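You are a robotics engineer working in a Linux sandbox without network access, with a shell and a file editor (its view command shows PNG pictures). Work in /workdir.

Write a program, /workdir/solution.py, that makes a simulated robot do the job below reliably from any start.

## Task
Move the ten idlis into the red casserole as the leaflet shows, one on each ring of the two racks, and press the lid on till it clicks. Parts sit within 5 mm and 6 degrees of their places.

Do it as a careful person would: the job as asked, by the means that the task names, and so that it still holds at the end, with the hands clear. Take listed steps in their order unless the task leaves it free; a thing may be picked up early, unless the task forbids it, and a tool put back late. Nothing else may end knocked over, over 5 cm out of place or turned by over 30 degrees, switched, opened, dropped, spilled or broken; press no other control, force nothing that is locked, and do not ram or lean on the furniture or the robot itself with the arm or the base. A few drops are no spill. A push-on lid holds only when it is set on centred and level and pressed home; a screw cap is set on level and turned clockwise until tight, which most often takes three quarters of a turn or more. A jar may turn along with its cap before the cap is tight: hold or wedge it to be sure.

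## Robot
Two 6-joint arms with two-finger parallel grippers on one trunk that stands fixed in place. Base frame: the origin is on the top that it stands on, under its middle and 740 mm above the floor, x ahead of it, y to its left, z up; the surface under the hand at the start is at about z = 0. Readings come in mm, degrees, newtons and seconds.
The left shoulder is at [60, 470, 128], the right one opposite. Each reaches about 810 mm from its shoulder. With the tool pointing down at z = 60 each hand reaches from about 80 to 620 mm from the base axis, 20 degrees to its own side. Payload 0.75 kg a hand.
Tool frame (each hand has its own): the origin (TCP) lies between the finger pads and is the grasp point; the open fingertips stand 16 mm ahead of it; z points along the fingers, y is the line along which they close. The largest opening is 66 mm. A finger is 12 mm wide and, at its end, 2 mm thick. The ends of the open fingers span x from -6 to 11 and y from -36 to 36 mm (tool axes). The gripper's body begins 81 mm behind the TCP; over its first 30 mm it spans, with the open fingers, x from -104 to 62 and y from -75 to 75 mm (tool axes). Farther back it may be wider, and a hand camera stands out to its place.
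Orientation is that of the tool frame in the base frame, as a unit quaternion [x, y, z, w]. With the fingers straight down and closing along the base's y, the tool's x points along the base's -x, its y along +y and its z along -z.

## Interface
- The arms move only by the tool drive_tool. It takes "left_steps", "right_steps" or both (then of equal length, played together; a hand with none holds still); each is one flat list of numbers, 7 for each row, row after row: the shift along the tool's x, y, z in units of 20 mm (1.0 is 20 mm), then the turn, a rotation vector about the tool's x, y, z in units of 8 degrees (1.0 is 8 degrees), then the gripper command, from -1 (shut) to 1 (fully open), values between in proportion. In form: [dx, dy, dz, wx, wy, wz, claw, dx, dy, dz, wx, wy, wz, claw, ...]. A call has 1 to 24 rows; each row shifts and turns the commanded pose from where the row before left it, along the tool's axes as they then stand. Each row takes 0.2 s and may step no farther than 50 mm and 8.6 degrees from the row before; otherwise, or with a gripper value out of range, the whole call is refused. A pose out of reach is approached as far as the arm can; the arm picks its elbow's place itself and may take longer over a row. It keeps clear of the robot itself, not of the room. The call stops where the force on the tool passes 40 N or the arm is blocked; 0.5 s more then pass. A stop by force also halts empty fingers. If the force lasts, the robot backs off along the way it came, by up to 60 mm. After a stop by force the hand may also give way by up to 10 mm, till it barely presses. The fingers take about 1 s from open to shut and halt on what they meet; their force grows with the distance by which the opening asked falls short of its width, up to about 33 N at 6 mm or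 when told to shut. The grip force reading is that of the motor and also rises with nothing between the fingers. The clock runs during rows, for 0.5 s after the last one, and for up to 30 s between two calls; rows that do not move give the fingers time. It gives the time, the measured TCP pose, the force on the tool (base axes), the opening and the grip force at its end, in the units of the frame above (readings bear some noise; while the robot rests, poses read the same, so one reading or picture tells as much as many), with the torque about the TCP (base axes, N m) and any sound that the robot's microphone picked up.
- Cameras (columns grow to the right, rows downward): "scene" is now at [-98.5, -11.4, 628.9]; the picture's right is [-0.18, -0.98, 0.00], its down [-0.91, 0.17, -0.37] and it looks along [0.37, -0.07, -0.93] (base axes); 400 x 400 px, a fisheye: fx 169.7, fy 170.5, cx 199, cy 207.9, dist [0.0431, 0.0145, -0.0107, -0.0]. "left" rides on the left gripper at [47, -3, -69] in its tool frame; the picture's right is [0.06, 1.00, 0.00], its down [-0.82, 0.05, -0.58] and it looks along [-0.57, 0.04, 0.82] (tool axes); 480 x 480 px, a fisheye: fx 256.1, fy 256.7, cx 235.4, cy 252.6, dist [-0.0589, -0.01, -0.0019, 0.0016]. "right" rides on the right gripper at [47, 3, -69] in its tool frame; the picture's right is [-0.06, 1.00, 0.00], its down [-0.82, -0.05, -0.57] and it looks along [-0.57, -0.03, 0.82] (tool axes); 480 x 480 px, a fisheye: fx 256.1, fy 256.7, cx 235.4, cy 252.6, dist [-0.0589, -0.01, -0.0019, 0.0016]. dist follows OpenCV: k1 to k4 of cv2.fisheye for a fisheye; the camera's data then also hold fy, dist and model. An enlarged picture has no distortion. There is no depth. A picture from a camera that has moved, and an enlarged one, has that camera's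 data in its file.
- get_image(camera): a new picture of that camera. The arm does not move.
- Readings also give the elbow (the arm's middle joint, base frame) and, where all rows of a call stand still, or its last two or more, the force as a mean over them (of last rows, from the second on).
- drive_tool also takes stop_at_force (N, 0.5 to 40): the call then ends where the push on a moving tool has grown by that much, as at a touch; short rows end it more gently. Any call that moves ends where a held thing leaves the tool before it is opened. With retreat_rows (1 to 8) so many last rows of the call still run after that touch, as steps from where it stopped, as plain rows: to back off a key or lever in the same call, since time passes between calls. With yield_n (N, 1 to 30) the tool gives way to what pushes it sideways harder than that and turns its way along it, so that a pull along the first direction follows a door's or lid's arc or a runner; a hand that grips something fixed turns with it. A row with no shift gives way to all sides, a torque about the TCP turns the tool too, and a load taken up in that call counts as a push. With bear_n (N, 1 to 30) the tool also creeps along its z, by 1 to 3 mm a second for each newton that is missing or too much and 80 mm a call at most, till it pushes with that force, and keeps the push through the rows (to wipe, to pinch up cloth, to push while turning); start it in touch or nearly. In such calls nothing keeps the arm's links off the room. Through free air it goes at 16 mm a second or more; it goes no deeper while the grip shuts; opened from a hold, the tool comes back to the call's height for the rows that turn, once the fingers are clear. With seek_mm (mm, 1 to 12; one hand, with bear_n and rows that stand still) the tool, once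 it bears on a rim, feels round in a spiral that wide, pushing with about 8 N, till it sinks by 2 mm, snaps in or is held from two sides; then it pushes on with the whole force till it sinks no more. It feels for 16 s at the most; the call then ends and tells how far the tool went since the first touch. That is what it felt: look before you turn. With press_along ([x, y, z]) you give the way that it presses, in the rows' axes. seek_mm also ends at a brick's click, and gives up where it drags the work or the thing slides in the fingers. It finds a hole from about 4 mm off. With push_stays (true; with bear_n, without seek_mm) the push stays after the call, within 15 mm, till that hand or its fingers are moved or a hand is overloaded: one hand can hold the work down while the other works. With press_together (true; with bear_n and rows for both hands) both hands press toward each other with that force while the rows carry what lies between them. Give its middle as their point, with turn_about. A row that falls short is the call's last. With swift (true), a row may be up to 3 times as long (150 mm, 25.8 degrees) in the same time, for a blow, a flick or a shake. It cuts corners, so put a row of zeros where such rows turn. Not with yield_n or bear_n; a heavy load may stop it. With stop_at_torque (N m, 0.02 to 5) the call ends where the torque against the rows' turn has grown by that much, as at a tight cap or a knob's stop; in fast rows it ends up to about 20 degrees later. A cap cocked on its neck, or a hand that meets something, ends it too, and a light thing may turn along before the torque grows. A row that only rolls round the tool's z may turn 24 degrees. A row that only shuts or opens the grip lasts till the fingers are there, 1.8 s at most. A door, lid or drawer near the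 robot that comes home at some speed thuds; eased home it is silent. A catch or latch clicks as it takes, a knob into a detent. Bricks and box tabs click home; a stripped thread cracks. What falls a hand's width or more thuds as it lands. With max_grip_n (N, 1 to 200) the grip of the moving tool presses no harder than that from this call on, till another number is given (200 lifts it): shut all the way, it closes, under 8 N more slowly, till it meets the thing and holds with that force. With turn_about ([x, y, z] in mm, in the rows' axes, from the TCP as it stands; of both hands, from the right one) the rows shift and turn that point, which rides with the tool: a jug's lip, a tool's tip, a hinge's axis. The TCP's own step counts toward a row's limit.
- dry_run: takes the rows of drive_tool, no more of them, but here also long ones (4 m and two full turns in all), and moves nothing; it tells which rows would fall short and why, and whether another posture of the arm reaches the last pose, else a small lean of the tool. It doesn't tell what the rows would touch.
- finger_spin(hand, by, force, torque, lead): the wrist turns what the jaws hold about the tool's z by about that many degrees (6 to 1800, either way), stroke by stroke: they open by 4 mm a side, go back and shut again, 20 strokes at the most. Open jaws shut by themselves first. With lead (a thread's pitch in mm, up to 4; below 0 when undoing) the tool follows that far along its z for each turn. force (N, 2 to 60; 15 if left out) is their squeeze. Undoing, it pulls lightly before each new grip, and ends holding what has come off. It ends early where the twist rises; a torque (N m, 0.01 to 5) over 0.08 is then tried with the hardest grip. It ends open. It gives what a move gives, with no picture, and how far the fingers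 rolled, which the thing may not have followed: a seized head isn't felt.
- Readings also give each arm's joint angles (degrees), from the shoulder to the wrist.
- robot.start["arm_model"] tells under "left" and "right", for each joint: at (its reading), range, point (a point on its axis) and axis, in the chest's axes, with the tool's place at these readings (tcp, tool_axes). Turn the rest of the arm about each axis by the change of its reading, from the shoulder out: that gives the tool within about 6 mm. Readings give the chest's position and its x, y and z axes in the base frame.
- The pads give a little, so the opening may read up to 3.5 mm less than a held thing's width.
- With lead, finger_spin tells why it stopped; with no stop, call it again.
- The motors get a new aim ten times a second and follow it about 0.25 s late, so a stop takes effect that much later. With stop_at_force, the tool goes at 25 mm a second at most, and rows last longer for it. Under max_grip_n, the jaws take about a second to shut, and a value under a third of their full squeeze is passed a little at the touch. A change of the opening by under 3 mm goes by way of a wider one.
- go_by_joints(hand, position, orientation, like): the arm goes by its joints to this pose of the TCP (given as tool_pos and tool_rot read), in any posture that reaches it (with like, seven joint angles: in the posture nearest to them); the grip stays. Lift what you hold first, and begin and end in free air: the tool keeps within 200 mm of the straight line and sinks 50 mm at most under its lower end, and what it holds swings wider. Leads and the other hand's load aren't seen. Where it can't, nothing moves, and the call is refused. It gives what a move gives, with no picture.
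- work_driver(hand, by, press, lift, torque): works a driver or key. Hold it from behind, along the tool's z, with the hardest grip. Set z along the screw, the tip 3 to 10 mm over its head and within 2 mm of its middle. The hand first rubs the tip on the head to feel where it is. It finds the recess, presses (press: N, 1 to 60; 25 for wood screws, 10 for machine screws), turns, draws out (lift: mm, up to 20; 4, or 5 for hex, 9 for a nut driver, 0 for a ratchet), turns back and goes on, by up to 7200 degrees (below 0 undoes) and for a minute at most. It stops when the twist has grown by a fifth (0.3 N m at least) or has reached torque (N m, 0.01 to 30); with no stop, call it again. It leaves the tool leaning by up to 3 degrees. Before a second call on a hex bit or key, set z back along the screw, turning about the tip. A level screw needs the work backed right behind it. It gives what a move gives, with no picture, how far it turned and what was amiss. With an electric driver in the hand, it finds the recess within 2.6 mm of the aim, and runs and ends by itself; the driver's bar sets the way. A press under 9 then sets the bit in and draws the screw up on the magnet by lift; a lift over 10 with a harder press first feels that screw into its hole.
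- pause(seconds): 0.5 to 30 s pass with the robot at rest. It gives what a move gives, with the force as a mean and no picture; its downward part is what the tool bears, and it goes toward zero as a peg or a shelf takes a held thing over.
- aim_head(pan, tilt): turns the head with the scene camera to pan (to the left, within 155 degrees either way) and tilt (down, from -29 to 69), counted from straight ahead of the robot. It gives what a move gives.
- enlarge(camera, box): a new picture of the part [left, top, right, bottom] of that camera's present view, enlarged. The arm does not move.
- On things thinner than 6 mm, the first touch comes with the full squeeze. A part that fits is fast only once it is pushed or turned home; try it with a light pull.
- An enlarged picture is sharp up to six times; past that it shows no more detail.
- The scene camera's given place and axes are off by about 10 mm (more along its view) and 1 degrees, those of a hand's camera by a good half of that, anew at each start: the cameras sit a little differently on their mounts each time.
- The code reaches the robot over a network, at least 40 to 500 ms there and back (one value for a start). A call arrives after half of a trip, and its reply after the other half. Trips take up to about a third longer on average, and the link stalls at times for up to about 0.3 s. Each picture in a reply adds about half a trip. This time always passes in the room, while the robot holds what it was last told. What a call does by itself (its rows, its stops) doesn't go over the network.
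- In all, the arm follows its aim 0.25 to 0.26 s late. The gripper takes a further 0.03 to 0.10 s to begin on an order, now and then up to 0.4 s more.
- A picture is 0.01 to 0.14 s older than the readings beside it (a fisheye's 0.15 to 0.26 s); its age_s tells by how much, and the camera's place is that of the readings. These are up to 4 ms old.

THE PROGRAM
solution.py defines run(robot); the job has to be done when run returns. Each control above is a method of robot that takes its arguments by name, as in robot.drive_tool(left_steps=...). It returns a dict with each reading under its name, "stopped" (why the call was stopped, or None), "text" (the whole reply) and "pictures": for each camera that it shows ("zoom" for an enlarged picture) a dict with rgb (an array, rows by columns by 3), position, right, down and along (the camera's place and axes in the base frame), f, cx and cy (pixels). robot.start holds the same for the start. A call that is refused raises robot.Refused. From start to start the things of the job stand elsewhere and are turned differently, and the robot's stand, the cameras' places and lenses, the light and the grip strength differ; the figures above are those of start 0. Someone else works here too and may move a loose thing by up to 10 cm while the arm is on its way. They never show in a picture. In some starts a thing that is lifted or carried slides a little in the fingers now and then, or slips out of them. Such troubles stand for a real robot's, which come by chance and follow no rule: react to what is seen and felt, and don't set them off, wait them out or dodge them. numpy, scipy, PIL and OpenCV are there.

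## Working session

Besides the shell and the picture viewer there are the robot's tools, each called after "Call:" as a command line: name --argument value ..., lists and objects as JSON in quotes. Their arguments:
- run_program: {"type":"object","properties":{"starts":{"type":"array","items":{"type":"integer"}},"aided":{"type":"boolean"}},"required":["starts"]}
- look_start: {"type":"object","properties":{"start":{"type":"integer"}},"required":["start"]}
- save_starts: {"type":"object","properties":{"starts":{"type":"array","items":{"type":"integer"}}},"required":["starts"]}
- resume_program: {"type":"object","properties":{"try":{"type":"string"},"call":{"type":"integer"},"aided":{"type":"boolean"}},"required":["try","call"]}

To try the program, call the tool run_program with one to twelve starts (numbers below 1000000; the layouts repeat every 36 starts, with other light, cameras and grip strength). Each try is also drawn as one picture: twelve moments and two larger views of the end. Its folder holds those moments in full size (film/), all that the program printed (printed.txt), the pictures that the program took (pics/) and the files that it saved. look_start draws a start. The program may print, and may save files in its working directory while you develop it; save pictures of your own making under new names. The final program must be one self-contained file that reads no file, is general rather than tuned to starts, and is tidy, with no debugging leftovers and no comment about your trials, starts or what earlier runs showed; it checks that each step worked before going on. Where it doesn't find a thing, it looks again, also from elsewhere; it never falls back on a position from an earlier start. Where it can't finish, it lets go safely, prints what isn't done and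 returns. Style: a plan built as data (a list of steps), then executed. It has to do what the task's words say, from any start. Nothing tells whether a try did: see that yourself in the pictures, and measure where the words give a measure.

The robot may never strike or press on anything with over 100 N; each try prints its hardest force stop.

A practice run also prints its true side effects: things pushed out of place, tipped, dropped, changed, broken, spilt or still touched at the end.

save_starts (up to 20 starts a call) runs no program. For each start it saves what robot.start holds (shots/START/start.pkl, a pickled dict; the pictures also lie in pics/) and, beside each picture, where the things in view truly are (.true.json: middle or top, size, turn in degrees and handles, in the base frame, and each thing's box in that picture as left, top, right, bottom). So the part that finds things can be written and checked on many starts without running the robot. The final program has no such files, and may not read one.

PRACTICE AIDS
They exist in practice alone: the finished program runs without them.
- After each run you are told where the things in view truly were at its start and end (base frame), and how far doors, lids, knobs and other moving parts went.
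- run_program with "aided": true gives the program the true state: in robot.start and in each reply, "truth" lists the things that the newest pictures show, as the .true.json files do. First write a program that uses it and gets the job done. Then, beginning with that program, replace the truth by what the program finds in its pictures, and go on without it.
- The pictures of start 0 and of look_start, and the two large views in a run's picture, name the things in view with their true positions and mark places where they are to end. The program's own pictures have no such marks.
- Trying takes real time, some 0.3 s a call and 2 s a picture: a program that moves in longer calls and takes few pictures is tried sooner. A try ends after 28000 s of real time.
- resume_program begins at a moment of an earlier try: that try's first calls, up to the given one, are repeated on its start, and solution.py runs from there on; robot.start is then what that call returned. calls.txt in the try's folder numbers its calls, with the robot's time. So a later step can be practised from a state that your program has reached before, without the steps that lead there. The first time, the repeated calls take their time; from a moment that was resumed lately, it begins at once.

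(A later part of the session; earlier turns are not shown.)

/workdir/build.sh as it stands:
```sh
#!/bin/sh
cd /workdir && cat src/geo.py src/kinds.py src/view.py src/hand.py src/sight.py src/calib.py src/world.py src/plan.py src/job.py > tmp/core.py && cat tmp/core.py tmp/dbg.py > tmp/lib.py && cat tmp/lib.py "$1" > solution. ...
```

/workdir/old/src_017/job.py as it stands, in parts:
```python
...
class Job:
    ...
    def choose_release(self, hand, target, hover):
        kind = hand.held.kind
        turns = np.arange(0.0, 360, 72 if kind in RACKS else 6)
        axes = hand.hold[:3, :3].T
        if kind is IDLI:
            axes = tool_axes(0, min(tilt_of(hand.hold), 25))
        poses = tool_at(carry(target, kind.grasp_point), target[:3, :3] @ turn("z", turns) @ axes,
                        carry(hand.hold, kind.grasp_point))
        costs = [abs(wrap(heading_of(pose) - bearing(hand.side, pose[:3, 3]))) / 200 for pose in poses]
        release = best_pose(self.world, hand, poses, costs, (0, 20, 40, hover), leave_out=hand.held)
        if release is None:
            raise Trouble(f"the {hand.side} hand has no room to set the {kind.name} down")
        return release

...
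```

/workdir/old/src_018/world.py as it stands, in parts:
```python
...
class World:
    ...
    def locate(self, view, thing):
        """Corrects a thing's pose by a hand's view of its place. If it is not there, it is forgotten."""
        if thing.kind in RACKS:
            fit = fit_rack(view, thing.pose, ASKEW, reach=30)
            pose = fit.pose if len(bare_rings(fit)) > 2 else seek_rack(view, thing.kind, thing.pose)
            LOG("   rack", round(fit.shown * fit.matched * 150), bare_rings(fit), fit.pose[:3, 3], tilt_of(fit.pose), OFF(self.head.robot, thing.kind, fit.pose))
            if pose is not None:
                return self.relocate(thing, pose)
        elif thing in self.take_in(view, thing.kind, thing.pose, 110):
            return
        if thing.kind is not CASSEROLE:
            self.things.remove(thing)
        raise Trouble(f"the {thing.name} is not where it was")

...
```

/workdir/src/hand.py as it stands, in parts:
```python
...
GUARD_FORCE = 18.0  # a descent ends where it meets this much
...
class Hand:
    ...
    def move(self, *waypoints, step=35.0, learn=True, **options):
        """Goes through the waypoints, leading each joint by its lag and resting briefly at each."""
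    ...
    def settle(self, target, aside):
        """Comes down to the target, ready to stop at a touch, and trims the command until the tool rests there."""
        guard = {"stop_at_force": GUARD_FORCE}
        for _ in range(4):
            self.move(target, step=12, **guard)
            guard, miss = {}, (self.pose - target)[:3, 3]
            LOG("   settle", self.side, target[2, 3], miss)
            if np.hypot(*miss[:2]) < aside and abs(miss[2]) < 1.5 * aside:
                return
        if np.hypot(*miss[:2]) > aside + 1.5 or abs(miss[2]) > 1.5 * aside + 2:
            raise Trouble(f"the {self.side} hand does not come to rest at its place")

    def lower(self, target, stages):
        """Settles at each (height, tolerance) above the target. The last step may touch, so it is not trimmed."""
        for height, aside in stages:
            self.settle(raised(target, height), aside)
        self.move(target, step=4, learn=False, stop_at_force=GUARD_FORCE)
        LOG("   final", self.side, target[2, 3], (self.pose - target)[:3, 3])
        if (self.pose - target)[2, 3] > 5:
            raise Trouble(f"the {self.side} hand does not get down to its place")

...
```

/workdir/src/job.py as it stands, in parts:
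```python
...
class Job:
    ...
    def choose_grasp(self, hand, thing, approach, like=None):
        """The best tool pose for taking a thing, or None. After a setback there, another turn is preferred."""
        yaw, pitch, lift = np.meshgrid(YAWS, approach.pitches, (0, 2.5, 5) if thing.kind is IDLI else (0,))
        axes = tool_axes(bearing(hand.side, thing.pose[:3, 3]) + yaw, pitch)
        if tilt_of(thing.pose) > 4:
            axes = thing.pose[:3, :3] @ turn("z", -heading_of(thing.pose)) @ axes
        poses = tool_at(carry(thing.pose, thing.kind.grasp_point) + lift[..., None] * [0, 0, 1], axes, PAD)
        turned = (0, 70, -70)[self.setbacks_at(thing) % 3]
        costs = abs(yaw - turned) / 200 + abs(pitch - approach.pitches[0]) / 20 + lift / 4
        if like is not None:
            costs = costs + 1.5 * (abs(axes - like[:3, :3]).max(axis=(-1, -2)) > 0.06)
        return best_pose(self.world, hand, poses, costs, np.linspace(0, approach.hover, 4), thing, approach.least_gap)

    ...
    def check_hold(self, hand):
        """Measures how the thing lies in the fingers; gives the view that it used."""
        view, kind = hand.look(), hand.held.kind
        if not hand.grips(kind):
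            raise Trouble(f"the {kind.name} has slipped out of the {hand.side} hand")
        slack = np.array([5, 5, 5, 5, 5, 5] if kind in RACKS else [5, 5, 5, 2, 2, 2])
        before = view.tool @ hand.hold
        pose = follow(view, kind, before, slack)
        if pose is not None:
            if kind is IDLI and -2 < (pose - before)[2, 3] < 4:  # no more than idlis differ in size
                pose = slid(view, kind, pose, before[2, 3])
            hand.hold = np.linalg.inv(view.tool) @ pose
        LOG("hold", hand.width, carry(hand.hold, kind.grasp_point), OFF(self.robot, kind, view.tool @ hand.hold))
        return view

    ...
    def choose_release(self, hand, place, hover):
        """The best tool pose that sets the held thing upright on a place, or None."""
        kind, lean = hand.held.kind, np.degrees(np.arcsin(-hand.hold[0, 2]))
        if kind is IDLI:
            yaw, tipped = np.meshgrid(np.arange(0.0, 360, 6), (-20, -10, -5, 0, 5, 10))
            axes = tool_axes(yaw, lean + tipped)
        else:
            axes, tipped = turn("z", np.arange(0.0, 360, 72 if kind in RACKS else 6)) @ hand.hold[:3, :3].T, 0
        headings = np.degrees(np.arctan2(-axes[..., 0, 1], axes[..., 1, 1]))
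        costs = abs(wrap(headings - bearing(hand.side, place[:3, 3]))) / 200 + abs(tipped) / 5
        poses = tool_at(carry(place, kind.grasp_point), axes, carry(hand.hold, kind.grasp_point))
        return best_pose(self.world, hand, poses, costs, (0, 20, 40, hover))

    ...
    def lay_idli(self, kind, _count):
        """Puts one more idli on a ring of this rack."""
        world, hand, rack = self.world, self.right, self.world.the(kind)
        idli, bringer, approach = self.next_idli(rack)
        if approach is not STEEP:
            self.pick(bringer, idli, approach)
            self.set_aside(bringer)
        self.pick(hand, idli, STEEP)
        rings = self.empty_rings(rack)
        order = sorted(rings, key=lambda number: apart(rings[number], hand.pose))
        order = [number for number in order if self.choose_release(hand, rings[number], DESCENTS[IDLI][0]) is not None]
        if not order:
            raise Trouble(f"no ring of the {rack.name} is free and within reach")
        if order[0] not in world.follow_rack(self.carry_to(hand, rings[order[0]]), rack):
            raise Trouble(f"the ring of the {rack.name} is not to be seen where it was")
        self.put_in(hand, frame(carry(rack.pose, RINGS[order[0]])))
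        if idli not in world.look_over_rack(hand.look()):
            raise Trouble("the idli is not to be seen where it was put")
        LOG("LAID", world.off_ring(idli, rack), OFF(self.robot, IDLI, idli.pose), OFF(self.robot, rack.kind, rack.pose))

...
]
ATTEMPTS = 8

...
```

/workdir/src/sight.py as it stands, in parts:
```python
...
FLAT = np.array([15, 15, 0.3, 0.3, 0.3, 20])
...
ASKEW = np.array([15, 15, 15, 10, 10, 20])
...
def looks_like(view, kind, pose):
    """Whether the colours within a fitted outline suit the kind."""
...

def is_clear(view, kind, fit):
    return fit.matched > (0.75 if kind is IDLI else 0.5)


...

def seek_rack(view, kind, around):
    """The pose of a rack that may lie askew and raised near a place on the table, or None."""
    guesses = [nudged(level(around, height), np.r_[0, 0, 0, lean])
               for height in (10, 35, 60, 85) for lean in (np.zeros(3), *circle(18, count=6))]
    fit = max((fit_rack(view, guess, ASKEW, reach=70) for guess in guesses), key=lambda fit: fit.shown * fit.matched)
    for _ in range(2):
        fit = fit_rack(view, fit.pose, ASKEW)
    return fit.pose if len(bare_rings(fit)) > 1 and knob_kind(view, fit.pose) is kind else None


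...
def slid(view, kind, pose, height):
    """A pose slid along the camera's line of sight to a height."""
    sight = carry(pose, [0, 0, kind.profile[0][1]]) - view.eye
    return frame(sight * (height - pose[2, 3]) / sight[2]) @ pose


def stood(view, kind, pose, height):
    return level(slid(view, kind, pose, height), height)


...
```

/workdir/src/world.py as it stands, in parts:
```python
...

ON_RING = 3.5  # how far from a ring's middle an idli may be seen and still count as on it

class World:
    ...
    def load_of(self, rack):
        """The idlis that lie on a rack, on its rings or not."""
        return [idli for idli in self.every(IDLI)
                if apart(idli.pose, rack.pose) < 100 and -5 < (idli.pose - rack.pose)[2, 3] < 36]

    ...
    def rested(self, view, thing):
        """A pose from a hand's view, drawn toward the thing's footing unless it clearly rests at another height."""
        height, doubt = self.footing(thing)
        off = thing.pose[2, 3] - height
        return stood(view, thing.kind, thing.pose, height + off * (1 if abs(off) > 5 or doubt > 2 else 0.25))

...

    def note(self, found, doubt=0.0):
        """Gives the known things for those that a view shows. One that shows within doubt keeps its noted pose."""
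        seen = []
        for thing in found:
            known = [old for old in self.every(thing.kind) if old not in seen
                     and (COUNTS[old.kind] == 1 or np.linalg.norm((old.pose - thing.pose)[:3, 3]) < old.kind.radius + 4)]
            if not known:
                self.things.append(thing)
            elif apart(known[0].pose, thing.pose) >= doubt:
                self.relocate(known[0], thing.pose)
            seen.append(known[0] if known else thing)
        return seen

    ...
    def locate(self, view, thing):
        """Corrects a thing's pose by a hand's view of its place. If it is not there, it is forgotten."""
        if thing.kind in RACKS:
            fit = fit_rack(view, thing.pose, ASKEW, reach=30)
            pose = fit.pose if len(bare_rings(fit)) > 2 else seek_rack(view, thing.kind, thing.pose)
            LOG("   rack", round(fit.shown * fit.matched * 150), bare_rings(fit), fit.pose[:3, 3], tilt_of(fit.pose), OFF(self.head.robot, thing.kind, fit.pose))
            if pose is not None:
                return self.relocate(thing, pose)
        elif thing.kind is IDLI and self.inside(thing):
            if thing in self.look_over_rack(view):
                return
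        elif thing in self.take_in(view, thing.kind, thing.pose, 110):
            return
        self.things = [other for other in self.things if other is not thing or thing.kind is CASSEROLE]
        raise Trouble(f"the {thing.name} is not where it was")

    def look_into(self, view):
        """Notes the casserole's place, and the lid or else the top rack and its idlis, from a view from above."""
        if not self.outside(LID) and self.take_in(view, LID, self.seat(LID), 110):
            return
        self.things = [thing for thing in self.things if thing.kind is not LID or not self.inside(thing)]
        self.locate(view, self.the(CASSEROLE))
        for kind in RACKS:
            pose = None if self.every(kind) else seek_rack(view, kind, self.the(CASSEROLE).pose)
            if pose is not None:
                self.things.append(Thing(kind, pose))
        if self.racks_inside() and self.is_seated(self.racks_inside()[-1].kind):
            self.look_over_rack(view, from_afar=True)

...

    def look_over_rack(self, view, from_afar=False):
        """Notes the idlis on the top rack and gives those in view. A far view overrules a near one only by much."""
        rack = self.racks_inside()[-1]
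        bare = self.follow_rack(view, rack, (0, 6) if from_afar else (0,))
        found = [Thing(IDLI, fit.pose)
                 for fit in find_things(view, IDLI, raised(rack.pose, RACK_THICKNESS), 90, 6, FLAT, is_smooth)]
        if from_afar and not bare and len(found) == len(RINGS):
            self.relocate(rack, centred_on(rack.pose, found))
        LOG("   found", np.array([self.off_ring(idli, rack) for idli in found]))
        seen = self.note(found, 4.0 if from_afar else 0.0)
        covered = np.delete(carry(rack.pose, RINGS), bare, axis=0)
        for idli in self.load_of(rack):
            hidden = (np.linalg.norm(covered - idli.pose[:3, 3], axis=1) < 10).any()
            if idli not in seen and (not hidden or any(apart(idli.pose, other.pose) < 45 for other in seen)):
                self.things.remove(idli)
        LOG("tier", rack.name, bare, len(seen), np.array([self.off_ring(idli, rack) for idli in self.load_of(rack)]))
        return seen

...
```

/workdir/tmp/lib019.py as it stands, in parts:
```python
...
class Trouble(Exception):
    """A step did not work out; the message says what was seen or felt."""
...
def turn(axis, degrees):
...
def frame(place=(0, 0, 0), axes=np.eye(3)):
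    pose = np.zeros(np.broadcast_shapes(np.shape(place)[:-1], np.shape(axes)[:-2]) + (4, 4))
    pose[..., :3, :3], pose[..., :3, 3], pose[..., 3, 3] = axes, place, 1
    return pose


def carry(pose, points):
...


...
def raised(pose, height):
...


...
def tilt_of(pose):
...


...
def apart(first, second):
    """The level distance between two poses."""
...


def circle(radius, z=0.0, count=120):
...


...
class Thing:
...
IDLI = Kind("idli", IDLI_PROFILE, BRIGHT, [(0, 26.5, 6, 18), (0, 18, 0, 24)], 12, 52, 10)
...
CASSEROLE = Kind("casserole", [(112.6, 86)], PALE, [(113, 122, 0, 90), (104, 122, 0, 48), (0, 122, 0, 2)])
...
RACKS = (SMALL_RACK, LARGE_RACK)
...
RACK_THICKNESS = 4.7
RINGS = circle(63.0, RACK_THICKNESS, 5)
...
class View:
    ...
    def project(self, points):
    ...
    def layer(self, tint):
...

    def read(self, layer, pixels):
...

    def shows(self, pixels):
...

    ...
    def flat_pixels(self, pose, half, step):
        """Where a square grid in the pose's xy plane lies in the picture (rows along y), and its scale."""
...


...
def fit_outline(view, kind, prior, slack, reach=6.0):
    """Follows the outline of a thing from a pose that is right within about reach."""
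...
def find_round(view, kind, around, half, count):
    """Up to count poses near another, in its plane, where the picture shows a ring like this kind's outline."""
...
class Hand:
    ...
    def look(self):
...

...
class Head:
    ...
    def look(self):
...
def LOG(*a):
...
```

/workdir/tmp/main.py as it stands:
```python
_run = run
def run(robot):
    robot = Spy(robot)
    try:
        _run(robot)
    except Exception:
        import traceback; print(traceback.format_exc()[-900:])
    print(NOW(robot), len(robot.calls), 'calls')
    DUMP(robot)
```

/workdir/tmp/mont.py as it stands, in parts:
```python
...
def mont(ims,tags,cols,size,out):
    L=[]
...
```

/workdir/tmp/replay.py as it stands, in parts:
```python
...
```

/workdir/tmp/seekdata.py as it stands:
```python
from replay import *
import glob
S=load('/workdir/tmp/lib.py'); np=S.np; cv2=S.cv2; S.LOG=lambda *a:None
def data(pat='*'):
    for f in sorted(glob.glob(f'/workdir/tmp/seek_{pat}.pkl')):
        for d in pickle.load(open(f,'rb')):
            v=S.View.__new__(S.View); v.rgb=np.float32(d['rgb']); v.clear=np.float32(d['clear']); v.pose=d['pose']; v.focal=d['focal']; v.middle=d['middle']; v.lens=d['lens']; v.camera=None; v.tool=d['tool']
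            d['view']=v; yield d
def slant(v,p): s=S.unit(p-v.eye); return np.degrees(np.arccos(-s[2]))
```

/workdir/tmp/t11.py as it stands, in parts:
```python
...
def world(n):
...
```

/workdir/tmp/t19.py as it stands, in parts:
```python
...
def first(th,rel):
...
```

```bash
cd /workdir && cat > tmp/edit.py <<'EOF'
def sub(path, old, new, count=1):
    path='/workdir/src/'+path; s=open(path).read(); assert s.count(old)>=1, (path, old); open(path,'w').write(s.replace(old,new,count))
def span(path, start, end, new):
    path='/workdir/src/'+path; s=open(path).read(); a=s.index(start); b=s.index(end,a) if end else len(s); open(path,'w').write(s[:a]+new+s[b:])
EOF
cd tmp && python - <<'EOF'
from edit import *
span('sight.py','def is_clear(','def seek_rack(','''def clear_fit(view, kind, guess, slack):
    """A fit that leaves no doubt, or None. An idli may lean on something."""
    fit = fit_outline(view, kind, guess, slack, reach=4 + kind.radius / 12)
    if kind is IDLI and 0.4 < fit.matched < 0.8:
        leaning = fit_outline(view, kind, guess, ASKEW)
        fit = leaning if leaning.matched > 0.87 else fit
    return fit if fit.matched > (0.75 if kind is IDLI else 0.5) else None


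def faint_fit(view, kind, guess, slack):
    """The same for an idli on a rack: its outline is faint, and a bare ring differs only by its dark holes."""
    fit = fit_outline(view, kind, guess, slack)
    pixels, scale = view.flat_pixels(raised(fit.pose, 16), 19, 1.0)
    dents = cv2.morphologyEx(np.log(view.read(view.layer(kind.tint), pixels) + 8), cv2.MORPH_BLACKHAT, np.ones((5, 5)))
    dents = dents[(np.hypot(*np.meshgrid(scale, scale)) < 19) & view.shows(pixels)]
    return fit if fit.matched > 0.38 and len(dents) > 300 and np.percentile(dents, 98) < 0.07 else None


def find_things(view, kind, around, half, count, slack, fit_with=clear_fit, hints=()):
    """Fits of up to count things of a kind within half of a pose, the clearest first."""
    fits = [fit_with(view, kind, guess, slack) for guess in (*find_round(view, kind, around, half, count + 5), *hints)
            if kind is IDLI or looks_like(view, kind, guess)]
    fits = [fit for fit in fits if fit and fit.shown > 0.45 and looks_like(view, kind, fit.pose)]
    distinct = []
    for fit in sorted(fits, key=lambda fit: -fit.matched * np.sqrt(fit.shown)):
        if all(apart(fit.pose, other.pose) > kind.radius for other in distinct):
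            distinct.append(fit)
    return distinct[:count]


''')
sub('world.py','ON_RING = 3.5','ON_RING = 3.2')
sub('world.py','''        found = [Thing(IDLI, fit.pose)
                 for fit in find_things(view, IDLI, raised(rack.pose, RACK_THICKNESS), 90, 6, FLAT, is_smooth)]
''','''        face, covered = raised(rack.pose, RACK_THICKNESS), frame(np.delete(carry(rack.pose, RINGS), bare, axis=0))
        found = [Thing(IDLI, fit.pose) for fit in find_things(view, IDLI, face, 90, 6, FLAT, faint_fit, covered)]
''')
sub('world.py','''        covered = np.delete(carry(rack.pose, RINGS), bare, axis=0)
        for idli in self.load_of(rack):
            hidden = (np.linalg.norm(covered - idli.pose[:3, 3], axis=1) < 10).any()
''','''        for idli in self.load_of(rack):
            hidden = any(apart(idli.pose, ring) < 10 for ring in covered)
''')
sub('world.py','return stood(view, thing.kind, thing.pose, height + off','return slid(view, thing.kind, thing.pose, height + off')
sub('job.py','''            if kind is IDLI and -2 < (pose - before)[2, 3] < 4:  # no more than idlis differ in size
                pose = slid(view, kind, pose, before[2, 3])
''','''            rise = (pose - before)[2, 3]
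            if kind is IDLI and abs(rise) < 3.5:  # this much may be due to the idli's own size
                pose = slid(view, kind, pose, before[2, 3] + 0.45 * rise)
''')
sub('job.py','[5, 5, 5, 2, 2, 2])','[5, 5, 5, 1, 1, 1])')
sub('job.py','if tilt_of(thing.pose) > 4:','if tilt_of(thing.pose) > (14 if thing.kind is IDLI else 4):')
span('job.py','        kind, lean = hand.held.kind','        headings =','''        kind = hand.held.kind
        yaw, tipped = np.meshgrid(np.arange(0.0, 360, 72 if kind in RACKS else 6),
                                  (-20, -10, -5, 0, 5, 10) if kind is IDLI else (0,))
        axes = turn("z", yaw) @ hand.hold[:3, :3].T @ turn("y", -tipped)
''')
span('hand.py','        guard = {"stop_at_force"','    def lower(','''        guard = {"stop_at_force": GUARD_FORCE}
        for allowed in aside + 0.35 * np.arange(6):
            self.move(target, step=12, **guard)
            guard, miss = {}, (self.pose - target)[:3, 3]
            LOG("   settle", self.side, target[2, 3], miss)
            if np.hypot(*miss[:2]) < allowed and abs(miss[2]) < 1.5 * allowed:
                return
        raise Trouble(f"the {self.side} hand does not come to rest at its place")

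''')
sub('job.py','ATTEMPTS = 8','ATTEMPTS = 20  # for each step, counting the recoveries in between')
EOF
cd .. && ./build.sh tmp/main.py && cd tmp && cat > t24.py <<'EOF'
from seekdata import *
np.set_printoptions(precision=2)
E={True:[],False:[]}
for d in data():
    v=d['view']; rack=d['tag']=='look_over_rack'
    if rack:
        hints=[S.frame(p-[0,0,12]+[1,-1,0]) for p,_ in d['idlis'] if np.hypot(*(p-d['around'][:3,3])[:2])<90 and abs(p[2]-12-d['around'][2,3])<9]
        F=S.find_things(v,S.IDLI,d['around'],90,6,S.FLAT,S.faint_fit,hints)
    else: F=S.find_things(v,S.IDLI,d['around'],d['half'],6,S.UPRIGHT)
    C=[S.carry(f.pose,[0,0,12]) for f in F]
    for f,c in zip(F,C):
        p,t=min(d['idlis'],key=lambda x:np.linalg.norm(x[0]-c),default=(c+99,0))
        if np.linalg.norm(p-c)>14: print('false',d['run'][9:],d['call'],rack,c,round(f.shown,2),round(f.matched,2),round(S.tilt_of(f.pose)))
        else:
            E[rack].append(np.hypot(*(p-c)[:2]))
            if S.tilt_of(f.pose)>3: print('tilted',d['run'][9:],d['call'],round(S.tilt_of(f.pose)),t,c-p,round(f.shown,2),round(S.apart(f.pose,d['around'])))
    for p,tilt in d['idlis']:
        if np.hypot(*(p-d['around'][:3,3])[:2])>(90 if rack else 25) or abs(p[2]-12-d['around'][2,3])>15: continue
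        if v.shows(v.project(p+S.circle(27,0,24))).mean()<0.9: continue
        if not any(np.hypot(*(c-p)[:2])<12 for c in C): print('miss',d['run'][9:],d['call'],rack,tilt)
for k in E: print(k,len(E[k]),np.percentile(E[k],[50,90,98,100]))
EOF
python t24.py; cat t10.py | head -50
```

```text
tilted 20 91 9 9 [-0.98  2.34  1.15] 1.0 2
tilted 20 104 7 9 [0.23 2.91 0.65] 1.0 105
tilted 4 430 8 9 [ 2.15 -3.28 -1.1 ] 1.0 1
tilted 4 441 8 9 [ 2.21 -3.47 -0.8 ] 1.0 0
tilted 4 452 8 9 [ 2.27 -3.52 -1.09] 1.0 0
tilted 4 463 8 9 [ 2.37 -3.42 -1.06] 1.0 1
True 287 [0.82 2.22 4.32 6.26]
False 158 [2.19 4.74 6.19 9.39]
from replay import *
import json, time
os.makedirs('rp',exist_ok=True); os.chdir('rp')
S=load('/workdir/tmp/lib.py'); np=S.np
S.LOG=lambda *a:None; S.OFF=lambda *a:''
class Rob:
    Refused=Refused
    def __init__(s,n): s.start=pickle.load(open(f'/workdir/shots/{n}/start.pkl','rb'))
trail=[]
def move(self,*w,**k):
    for a,b in zip((self.reading,*w),w):
        p=S.sweep(self.side,a,b); j=S.joints_for(self.side,p)
        if not S.within_reach(self,p).all(): trail.append(('reach',self.side,b[:3,3].round(),j[~S.within_reach(self,p)][0].round()))
    self.reading=w[-1]
S.Hand.move=move
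S.Hand.start_afresh=lambda self,r:(setattr(self,'reading',r),setattr(self,'in_step',True))
def so(self,o,**k): self.opening=o; self.width=o or 50
S.Hand.set_opening=so; S.Hand.grips=lambda s,k:True
class V: pass
def look(self): v=V(); v.tool=self.pose; return v
S.Hand.look=look
S.Hand.press=lambda s,f:s.sounds.append('snap')
S.World.locate=lambda s,v,t:None; S.World.look_into=lambda s,v:None; S.World.casserole_moved=lambda s:False
S.World.survey=lambda s,v:None; S.Head.look=lambda s:None; S.World.take_in=lambda *a:[]
S.follow=lambda v,k,p,s:p
S.fit_rack=lambda v,p,s,r=0:S.Fit(p,None,1,1); S.bare_rings=lambda f:list(range(5))
pick=S.Job.pick
def pk(self,hand,thing,p):
    pick(self,hand,thing,p); hand.width=thing.kind.grasp_width; picks.append(f'{hand.side[0]}{S.tilt_of(hand.pose):.0f}')
S.Job.pick=pk
lg=S.Job.let_go
def letgo(self,hand,h):
    t=lg(self,hand,h); t.pose=S.raised(t.pose,-1.5); return t
S.Job.let_go=letgo
for n in map(int,sys.argv[1:]):
    t0=time.time(); job=S.Job(Rob(n)); w=job.world; picks=[]; trail.clear()
    w.calibrated=True
    for t in json.load(open(f'/workdir/shots/{n}/pics/000_scene.true.json'))['things']:
        k=[k for k in S.COUNTS if k.name in t['name']]
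        if k: w.things.append(S.Thing(k[0],S.frame([*t['centre'][:2],t['foot_top_z'][0]],S.turn('z',t['yaw'] if k[0] in S.RACKS else 0))))
        elif 'leaflet' in t['name']: w.leaflet=S.frame([*t['centre'][:2],0],S.turn('z',S.wrap(t['yaw']+90,180)))
    if w.leaflet is None:
        for side in ('left','right'):
            for t in json.load(open(f'/workdir/shots/{n}/pics/000_{side}.true.json'))['things']:
                if 'leaflet' in t['name']: w.leaflet=S.frame([*t['centre'][:2],0],S.turn('z',S.wrap(t['yaw']+90,180)))
    if w.leaflet is None:
        picks.append('est')
        v=S.View(job.robot.start['pictures']['scene']); w.leaflet=S.find_leaflet(v)
    pl=[t.pose[:2,3] for t in w.things]; w.low[1]=np.min([w.low,*pl],0)[1]; w.high=np.max([w.high,*pl],0)
    for h in w.hands: h.start_afresh(h.rest)
```

```bash
cd /workdir/tmp && cat > t25.py <<'EOF'
from seekdata import *
sys.path.insert(0,'/workdir/tmp'); from mont import mont
np.set_printoptions(precision=2); ims=[];lab=[]; E=[]
for d in data():
    v=d['view']
    if d['tag']!='look_over_rack': continue
    P=[p for p,_ in d['idlis'] if np.hypot(*(p-d['around'][:3,3])[:2])<90 and abs(p[2]-12-d['around'][2,3])<9]
    hints=[S.frame([*(p[:2]+[1,-1]),d['around'][2,3]]) for p in P]
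    F=S.find_things(v,S.IDLI,d['around'],90,6,S.FLAT,S.faint_fit,hints)
    for f in F:
        c=S.carry(f.pose,[0,0,12]); p=min(P,key=lambda p:np.linalg.norm(p-c)); e=np.hypot(*(c-p)[:2]); dist=np.linalg.norm(v.eye-c)
        E.append((e,dist,slant(v,c),f.shown,f.matched))
        if e>2.6:
            old=min([np.hypot(*(o[:2,3]-p[:2])) for o in d['found']],default=99)
            print(d['run'][9:],d['call'],'err',c-p,'old',round(old,1),'shown',round(f.shown,2),'m',round(f.matched,2),'dist',round(dist),'slant',round(slant(v,c)))
            px,_=v.flat_pixels(S.frame(p),40,0.33); o=np.ascontiguousarray(np.uint8(v.read(v.rgb,px).clip(0,255))[...,::-1])
            for a in S.circle(27.1/0.33,0,24): cv2.circle(o,(int(round(121+a[0]+(c-p)[0]/.33)),int(round(121+a[1]+(c-p)[1]/.33))),1,(0,0,255),-1)
            ims.append(o); lab.append(f"{d['run'][9:]}:{d['call']}")
mont(ims[:18],lab[:18],6,220,'/workdir/tmp/a.png')
E=np.array(E)
for lo,hi in((0,175),(175,215),(215,400)):
    m=(E[:,1]>lo)&(E[:,1]<hi); print(lo,hi,m.sum(),np.percentile(E[m,0],[50,90,100]))
EOF
python t25.py
```

```text
0 479 err [ 1.91 -2.1   0.86] old 2.8 shown 1.0 m 0.9 dist 203 slant 8
12 228 err [3.42 2.1  0.19] old 4.0 shown 1.0 m 0.89 dist 233 slant 8
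14 491 err [2.86 3.3  0.26] old 4.4 shown 1.0 m 0.81 dist 199 slant 10
2 228 err [3.9  0.66 0.16] old 70.6 shown 1.0 m 0.85 dist 226 slant 10
2 332 err [ 3.3  -2.95  0.35] old 4.3 shown 0.76 m 0.82 dist 158 slant 16
2 340 err [2.99 1.04 0.35] old 3.2 shown 1.0 m 0.94 dist 191 slant 11
2 340 err [ 2.96 -3.49  0.43] old 4.5 shown 1.0 m 0.85 dist 194 slant 16
2 379 err [ 3.07 -1.71  0.36] old 3.5 shown 0.72 m 0.88 dist 154 slant 12
2 468 err [3.27 0.94 0.51] old 3.4 shown 1.0 m 0.97 dist 191 slant 11
2 468 err [ 3.3  -3.53  0.59] old 4.8 shown 1.0 m 0.89 dist 195 slant 16
20 122 err [ 2.78 -0.25  0.63] old 1.5 shown 0.86 m 0.77 dist 170 slant 16
20 227 err [3.75 0.33 0.37] old 3.8 shown 1.0 m 0.79 dist 232 slant 9
20 227 err [ 2.24 -1.38  0.42] old 2.6 shown 1.0 m 0.69 dist 236 slant 14
27 234 err [ 1.89 -2.98  0.16] old 3.5 shown 1.0 m 0.86 dist 235 slant 14
27 234 err [ 1.87  3.88 -0.16] old 4.4 shown 1.0 m 0.85 dist 231 slant 8
27 379 err [ 2.6  -1.88  0.26] old 1.2 shown 1.0 m 0.72 dist 162 slant 15
4 276 err [ 2.68 -1.22 -0.2 ] old 3.1 shown 1.0 m 0.76 dist 247 slant 16
4 423 err [ 2.06 -1.84 -0.14] old 2.8 shown 1.0 m 0.86 dist 169 slant 14
6 121 err [ 3.48 -1.39 -0.29] old 3.8 shown 1.0 m 0.82 dist 172 slant 14
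6 206 err [5.39 3.19 0.61] old 6.2 shown 1.0 m 0.89 dist 240 slant 8
6 206 err [ 3.19 -1.79  0.34] old 0.7 shown 1.0 m 0.75 dist 248 slant 16
6 206 err [-1.63  3.76  0.6 ] old 4.0 shown 1.0 m 0.74 dist 242 slant 11
6 426 err [4.14 2.25 0.49] old 4.7 shown 1.0 m 0.89 dist 204 slant 9
0 175 115 [0.8  1.46 4.42]
175 215 99 [0.69 1.94 4.83]
215 400 73 [1.12 3.41 6.26]
```

View /workdir/tmp/a.png

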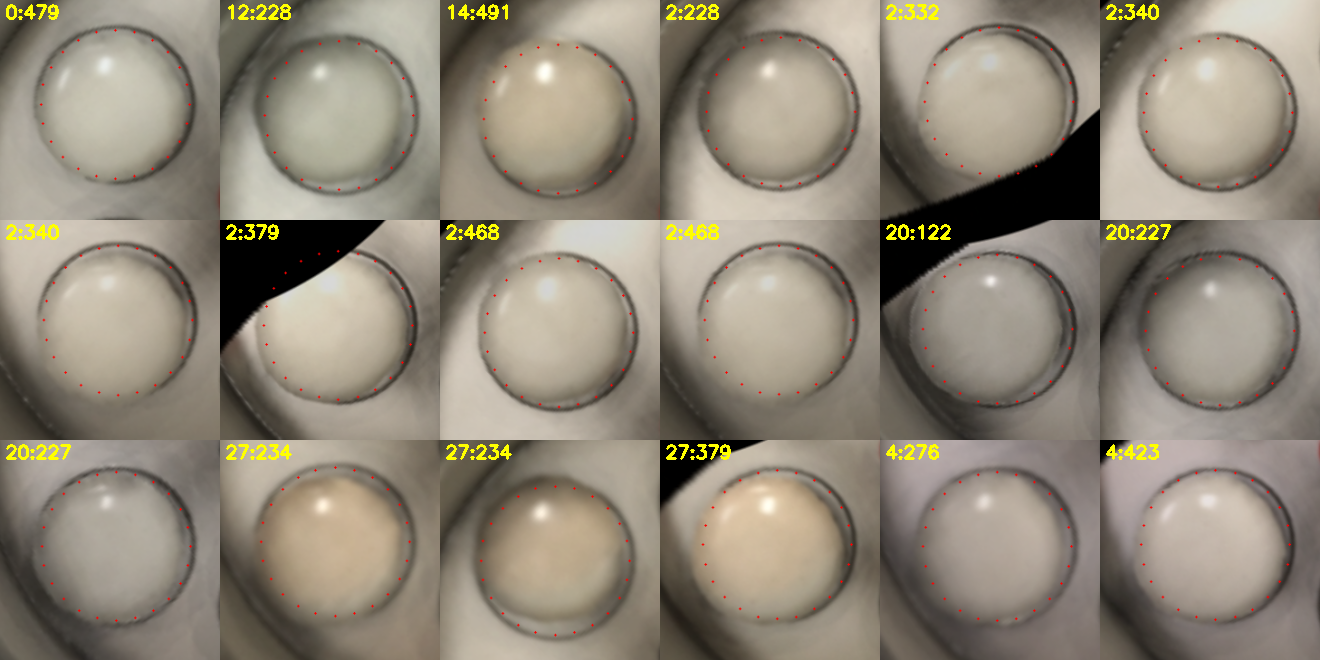

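```bash
cd /workdir/tmp && python - <<'EOF'
from edit import *
sub('world.py','''    def note(self, found, doubt=0.0):
        """Gives the known things for those that a view shows. One that shows within doubt keeps its noted pose."""
''','''    def note(self, found, trusted=()):
        """Gives the known things for those that a view shows. A trusted one keeps its pose unless it shows far off."""
''')
sub('world.py','elif apart(known[0].pose, thing.pose) >= doubt:','elif known[0] not in trusted or apart(known[0].pose, thing.pose) > 6:')
sub('world.py','if thing in self.look_over_rack(view):','if thing in self.look_over_rack(view, thing):')
sub('world.py','self.look_over_rack(view, from_afar=True)','self.look_over_rack(view)')
sub('world.py','''    def look_over_rack(self, view, from_afar=False):
        """Notes the idlis on the top rack and gives those in view. A far view overrules a near one only by much."""
''','''    def look_over_rack(self, view, nearest=None):
        """Notes the idlis on the top rack and gives those in view. Only one right below the hand shows exactly."""
''')
sub('world.py','(0, 6) if from_afar else (0,))','(0,) if nearest else (0, 6))')
sub('world.py','if from_afar and not bare and','if not nearest and not bare and')
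sub('world.py','self.note(found, 4.0 if from_afar else 0.0)','self.note(found, [idli for idli in self.load_of(rack) if idli is not nearest])')
sub('job.py','''        if idli not in world.look_over_rack(hand.look()):
            raise Trouble("the idli is not to be seen where it was put")
''','''        world.locate(hand.look(), idli)
''')
sub('world.py','''            if thing in self.look_over_rack(view, thing):
                return
''','''            if thing in self.look_over_rack(view, thing):
                return
            raise Trouble("the idli is not to be seen at its place on the rack")
''')
sub('world.py','''        self.things = [other for other in self.things if other is not thing or thing.kind is CASSEROLE]
''','''        if thing.kind is not CASSEROLE:
            self.things.remove(thing)
''')
EOF
cd .. && ./build.sh tmp/main.py && sed -n '/def locate/,/def look_into/p' src/world.py
```

```text
    def locate(self, view, thing):
        """Corrects a thing's pose by a hand's view of its place. If it is not there, it is forgotten."""
        if thing.kind in RACKS:
            fit = fit_rack(view, thing.pose, ASKEW, reach=30)
            pose = fit.pose if len(bare_rings(fit)) > 2 else seek_rack(view, thing.kind, thing.pose)
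            LOG("   rack", round(fit.shown * fit.matched * 150), bare_rings(fit), fit.pose[:3, 3], tilt_of(fit.pose), OFF(self.head.robot, thing.kind, fit.pose))
            if pose is not None:
                return self.relocate(thing, pose)
        elif thing.kind is IDLI and self.inside(thing):
            if thing in self.look_over_rack(view, thing):
                return
            raise Trouble("the idli is not to be seen at its place on the rack")
        elif thing in self.take_in(view, thing.kind, thing.pose, 110):
            return
        if thing.kind is not CASSEROLE:
            self.things.remove(thing)
        raise Trouble(f"the {thing.name} is not where it was")

    def look_into(self, view):
```

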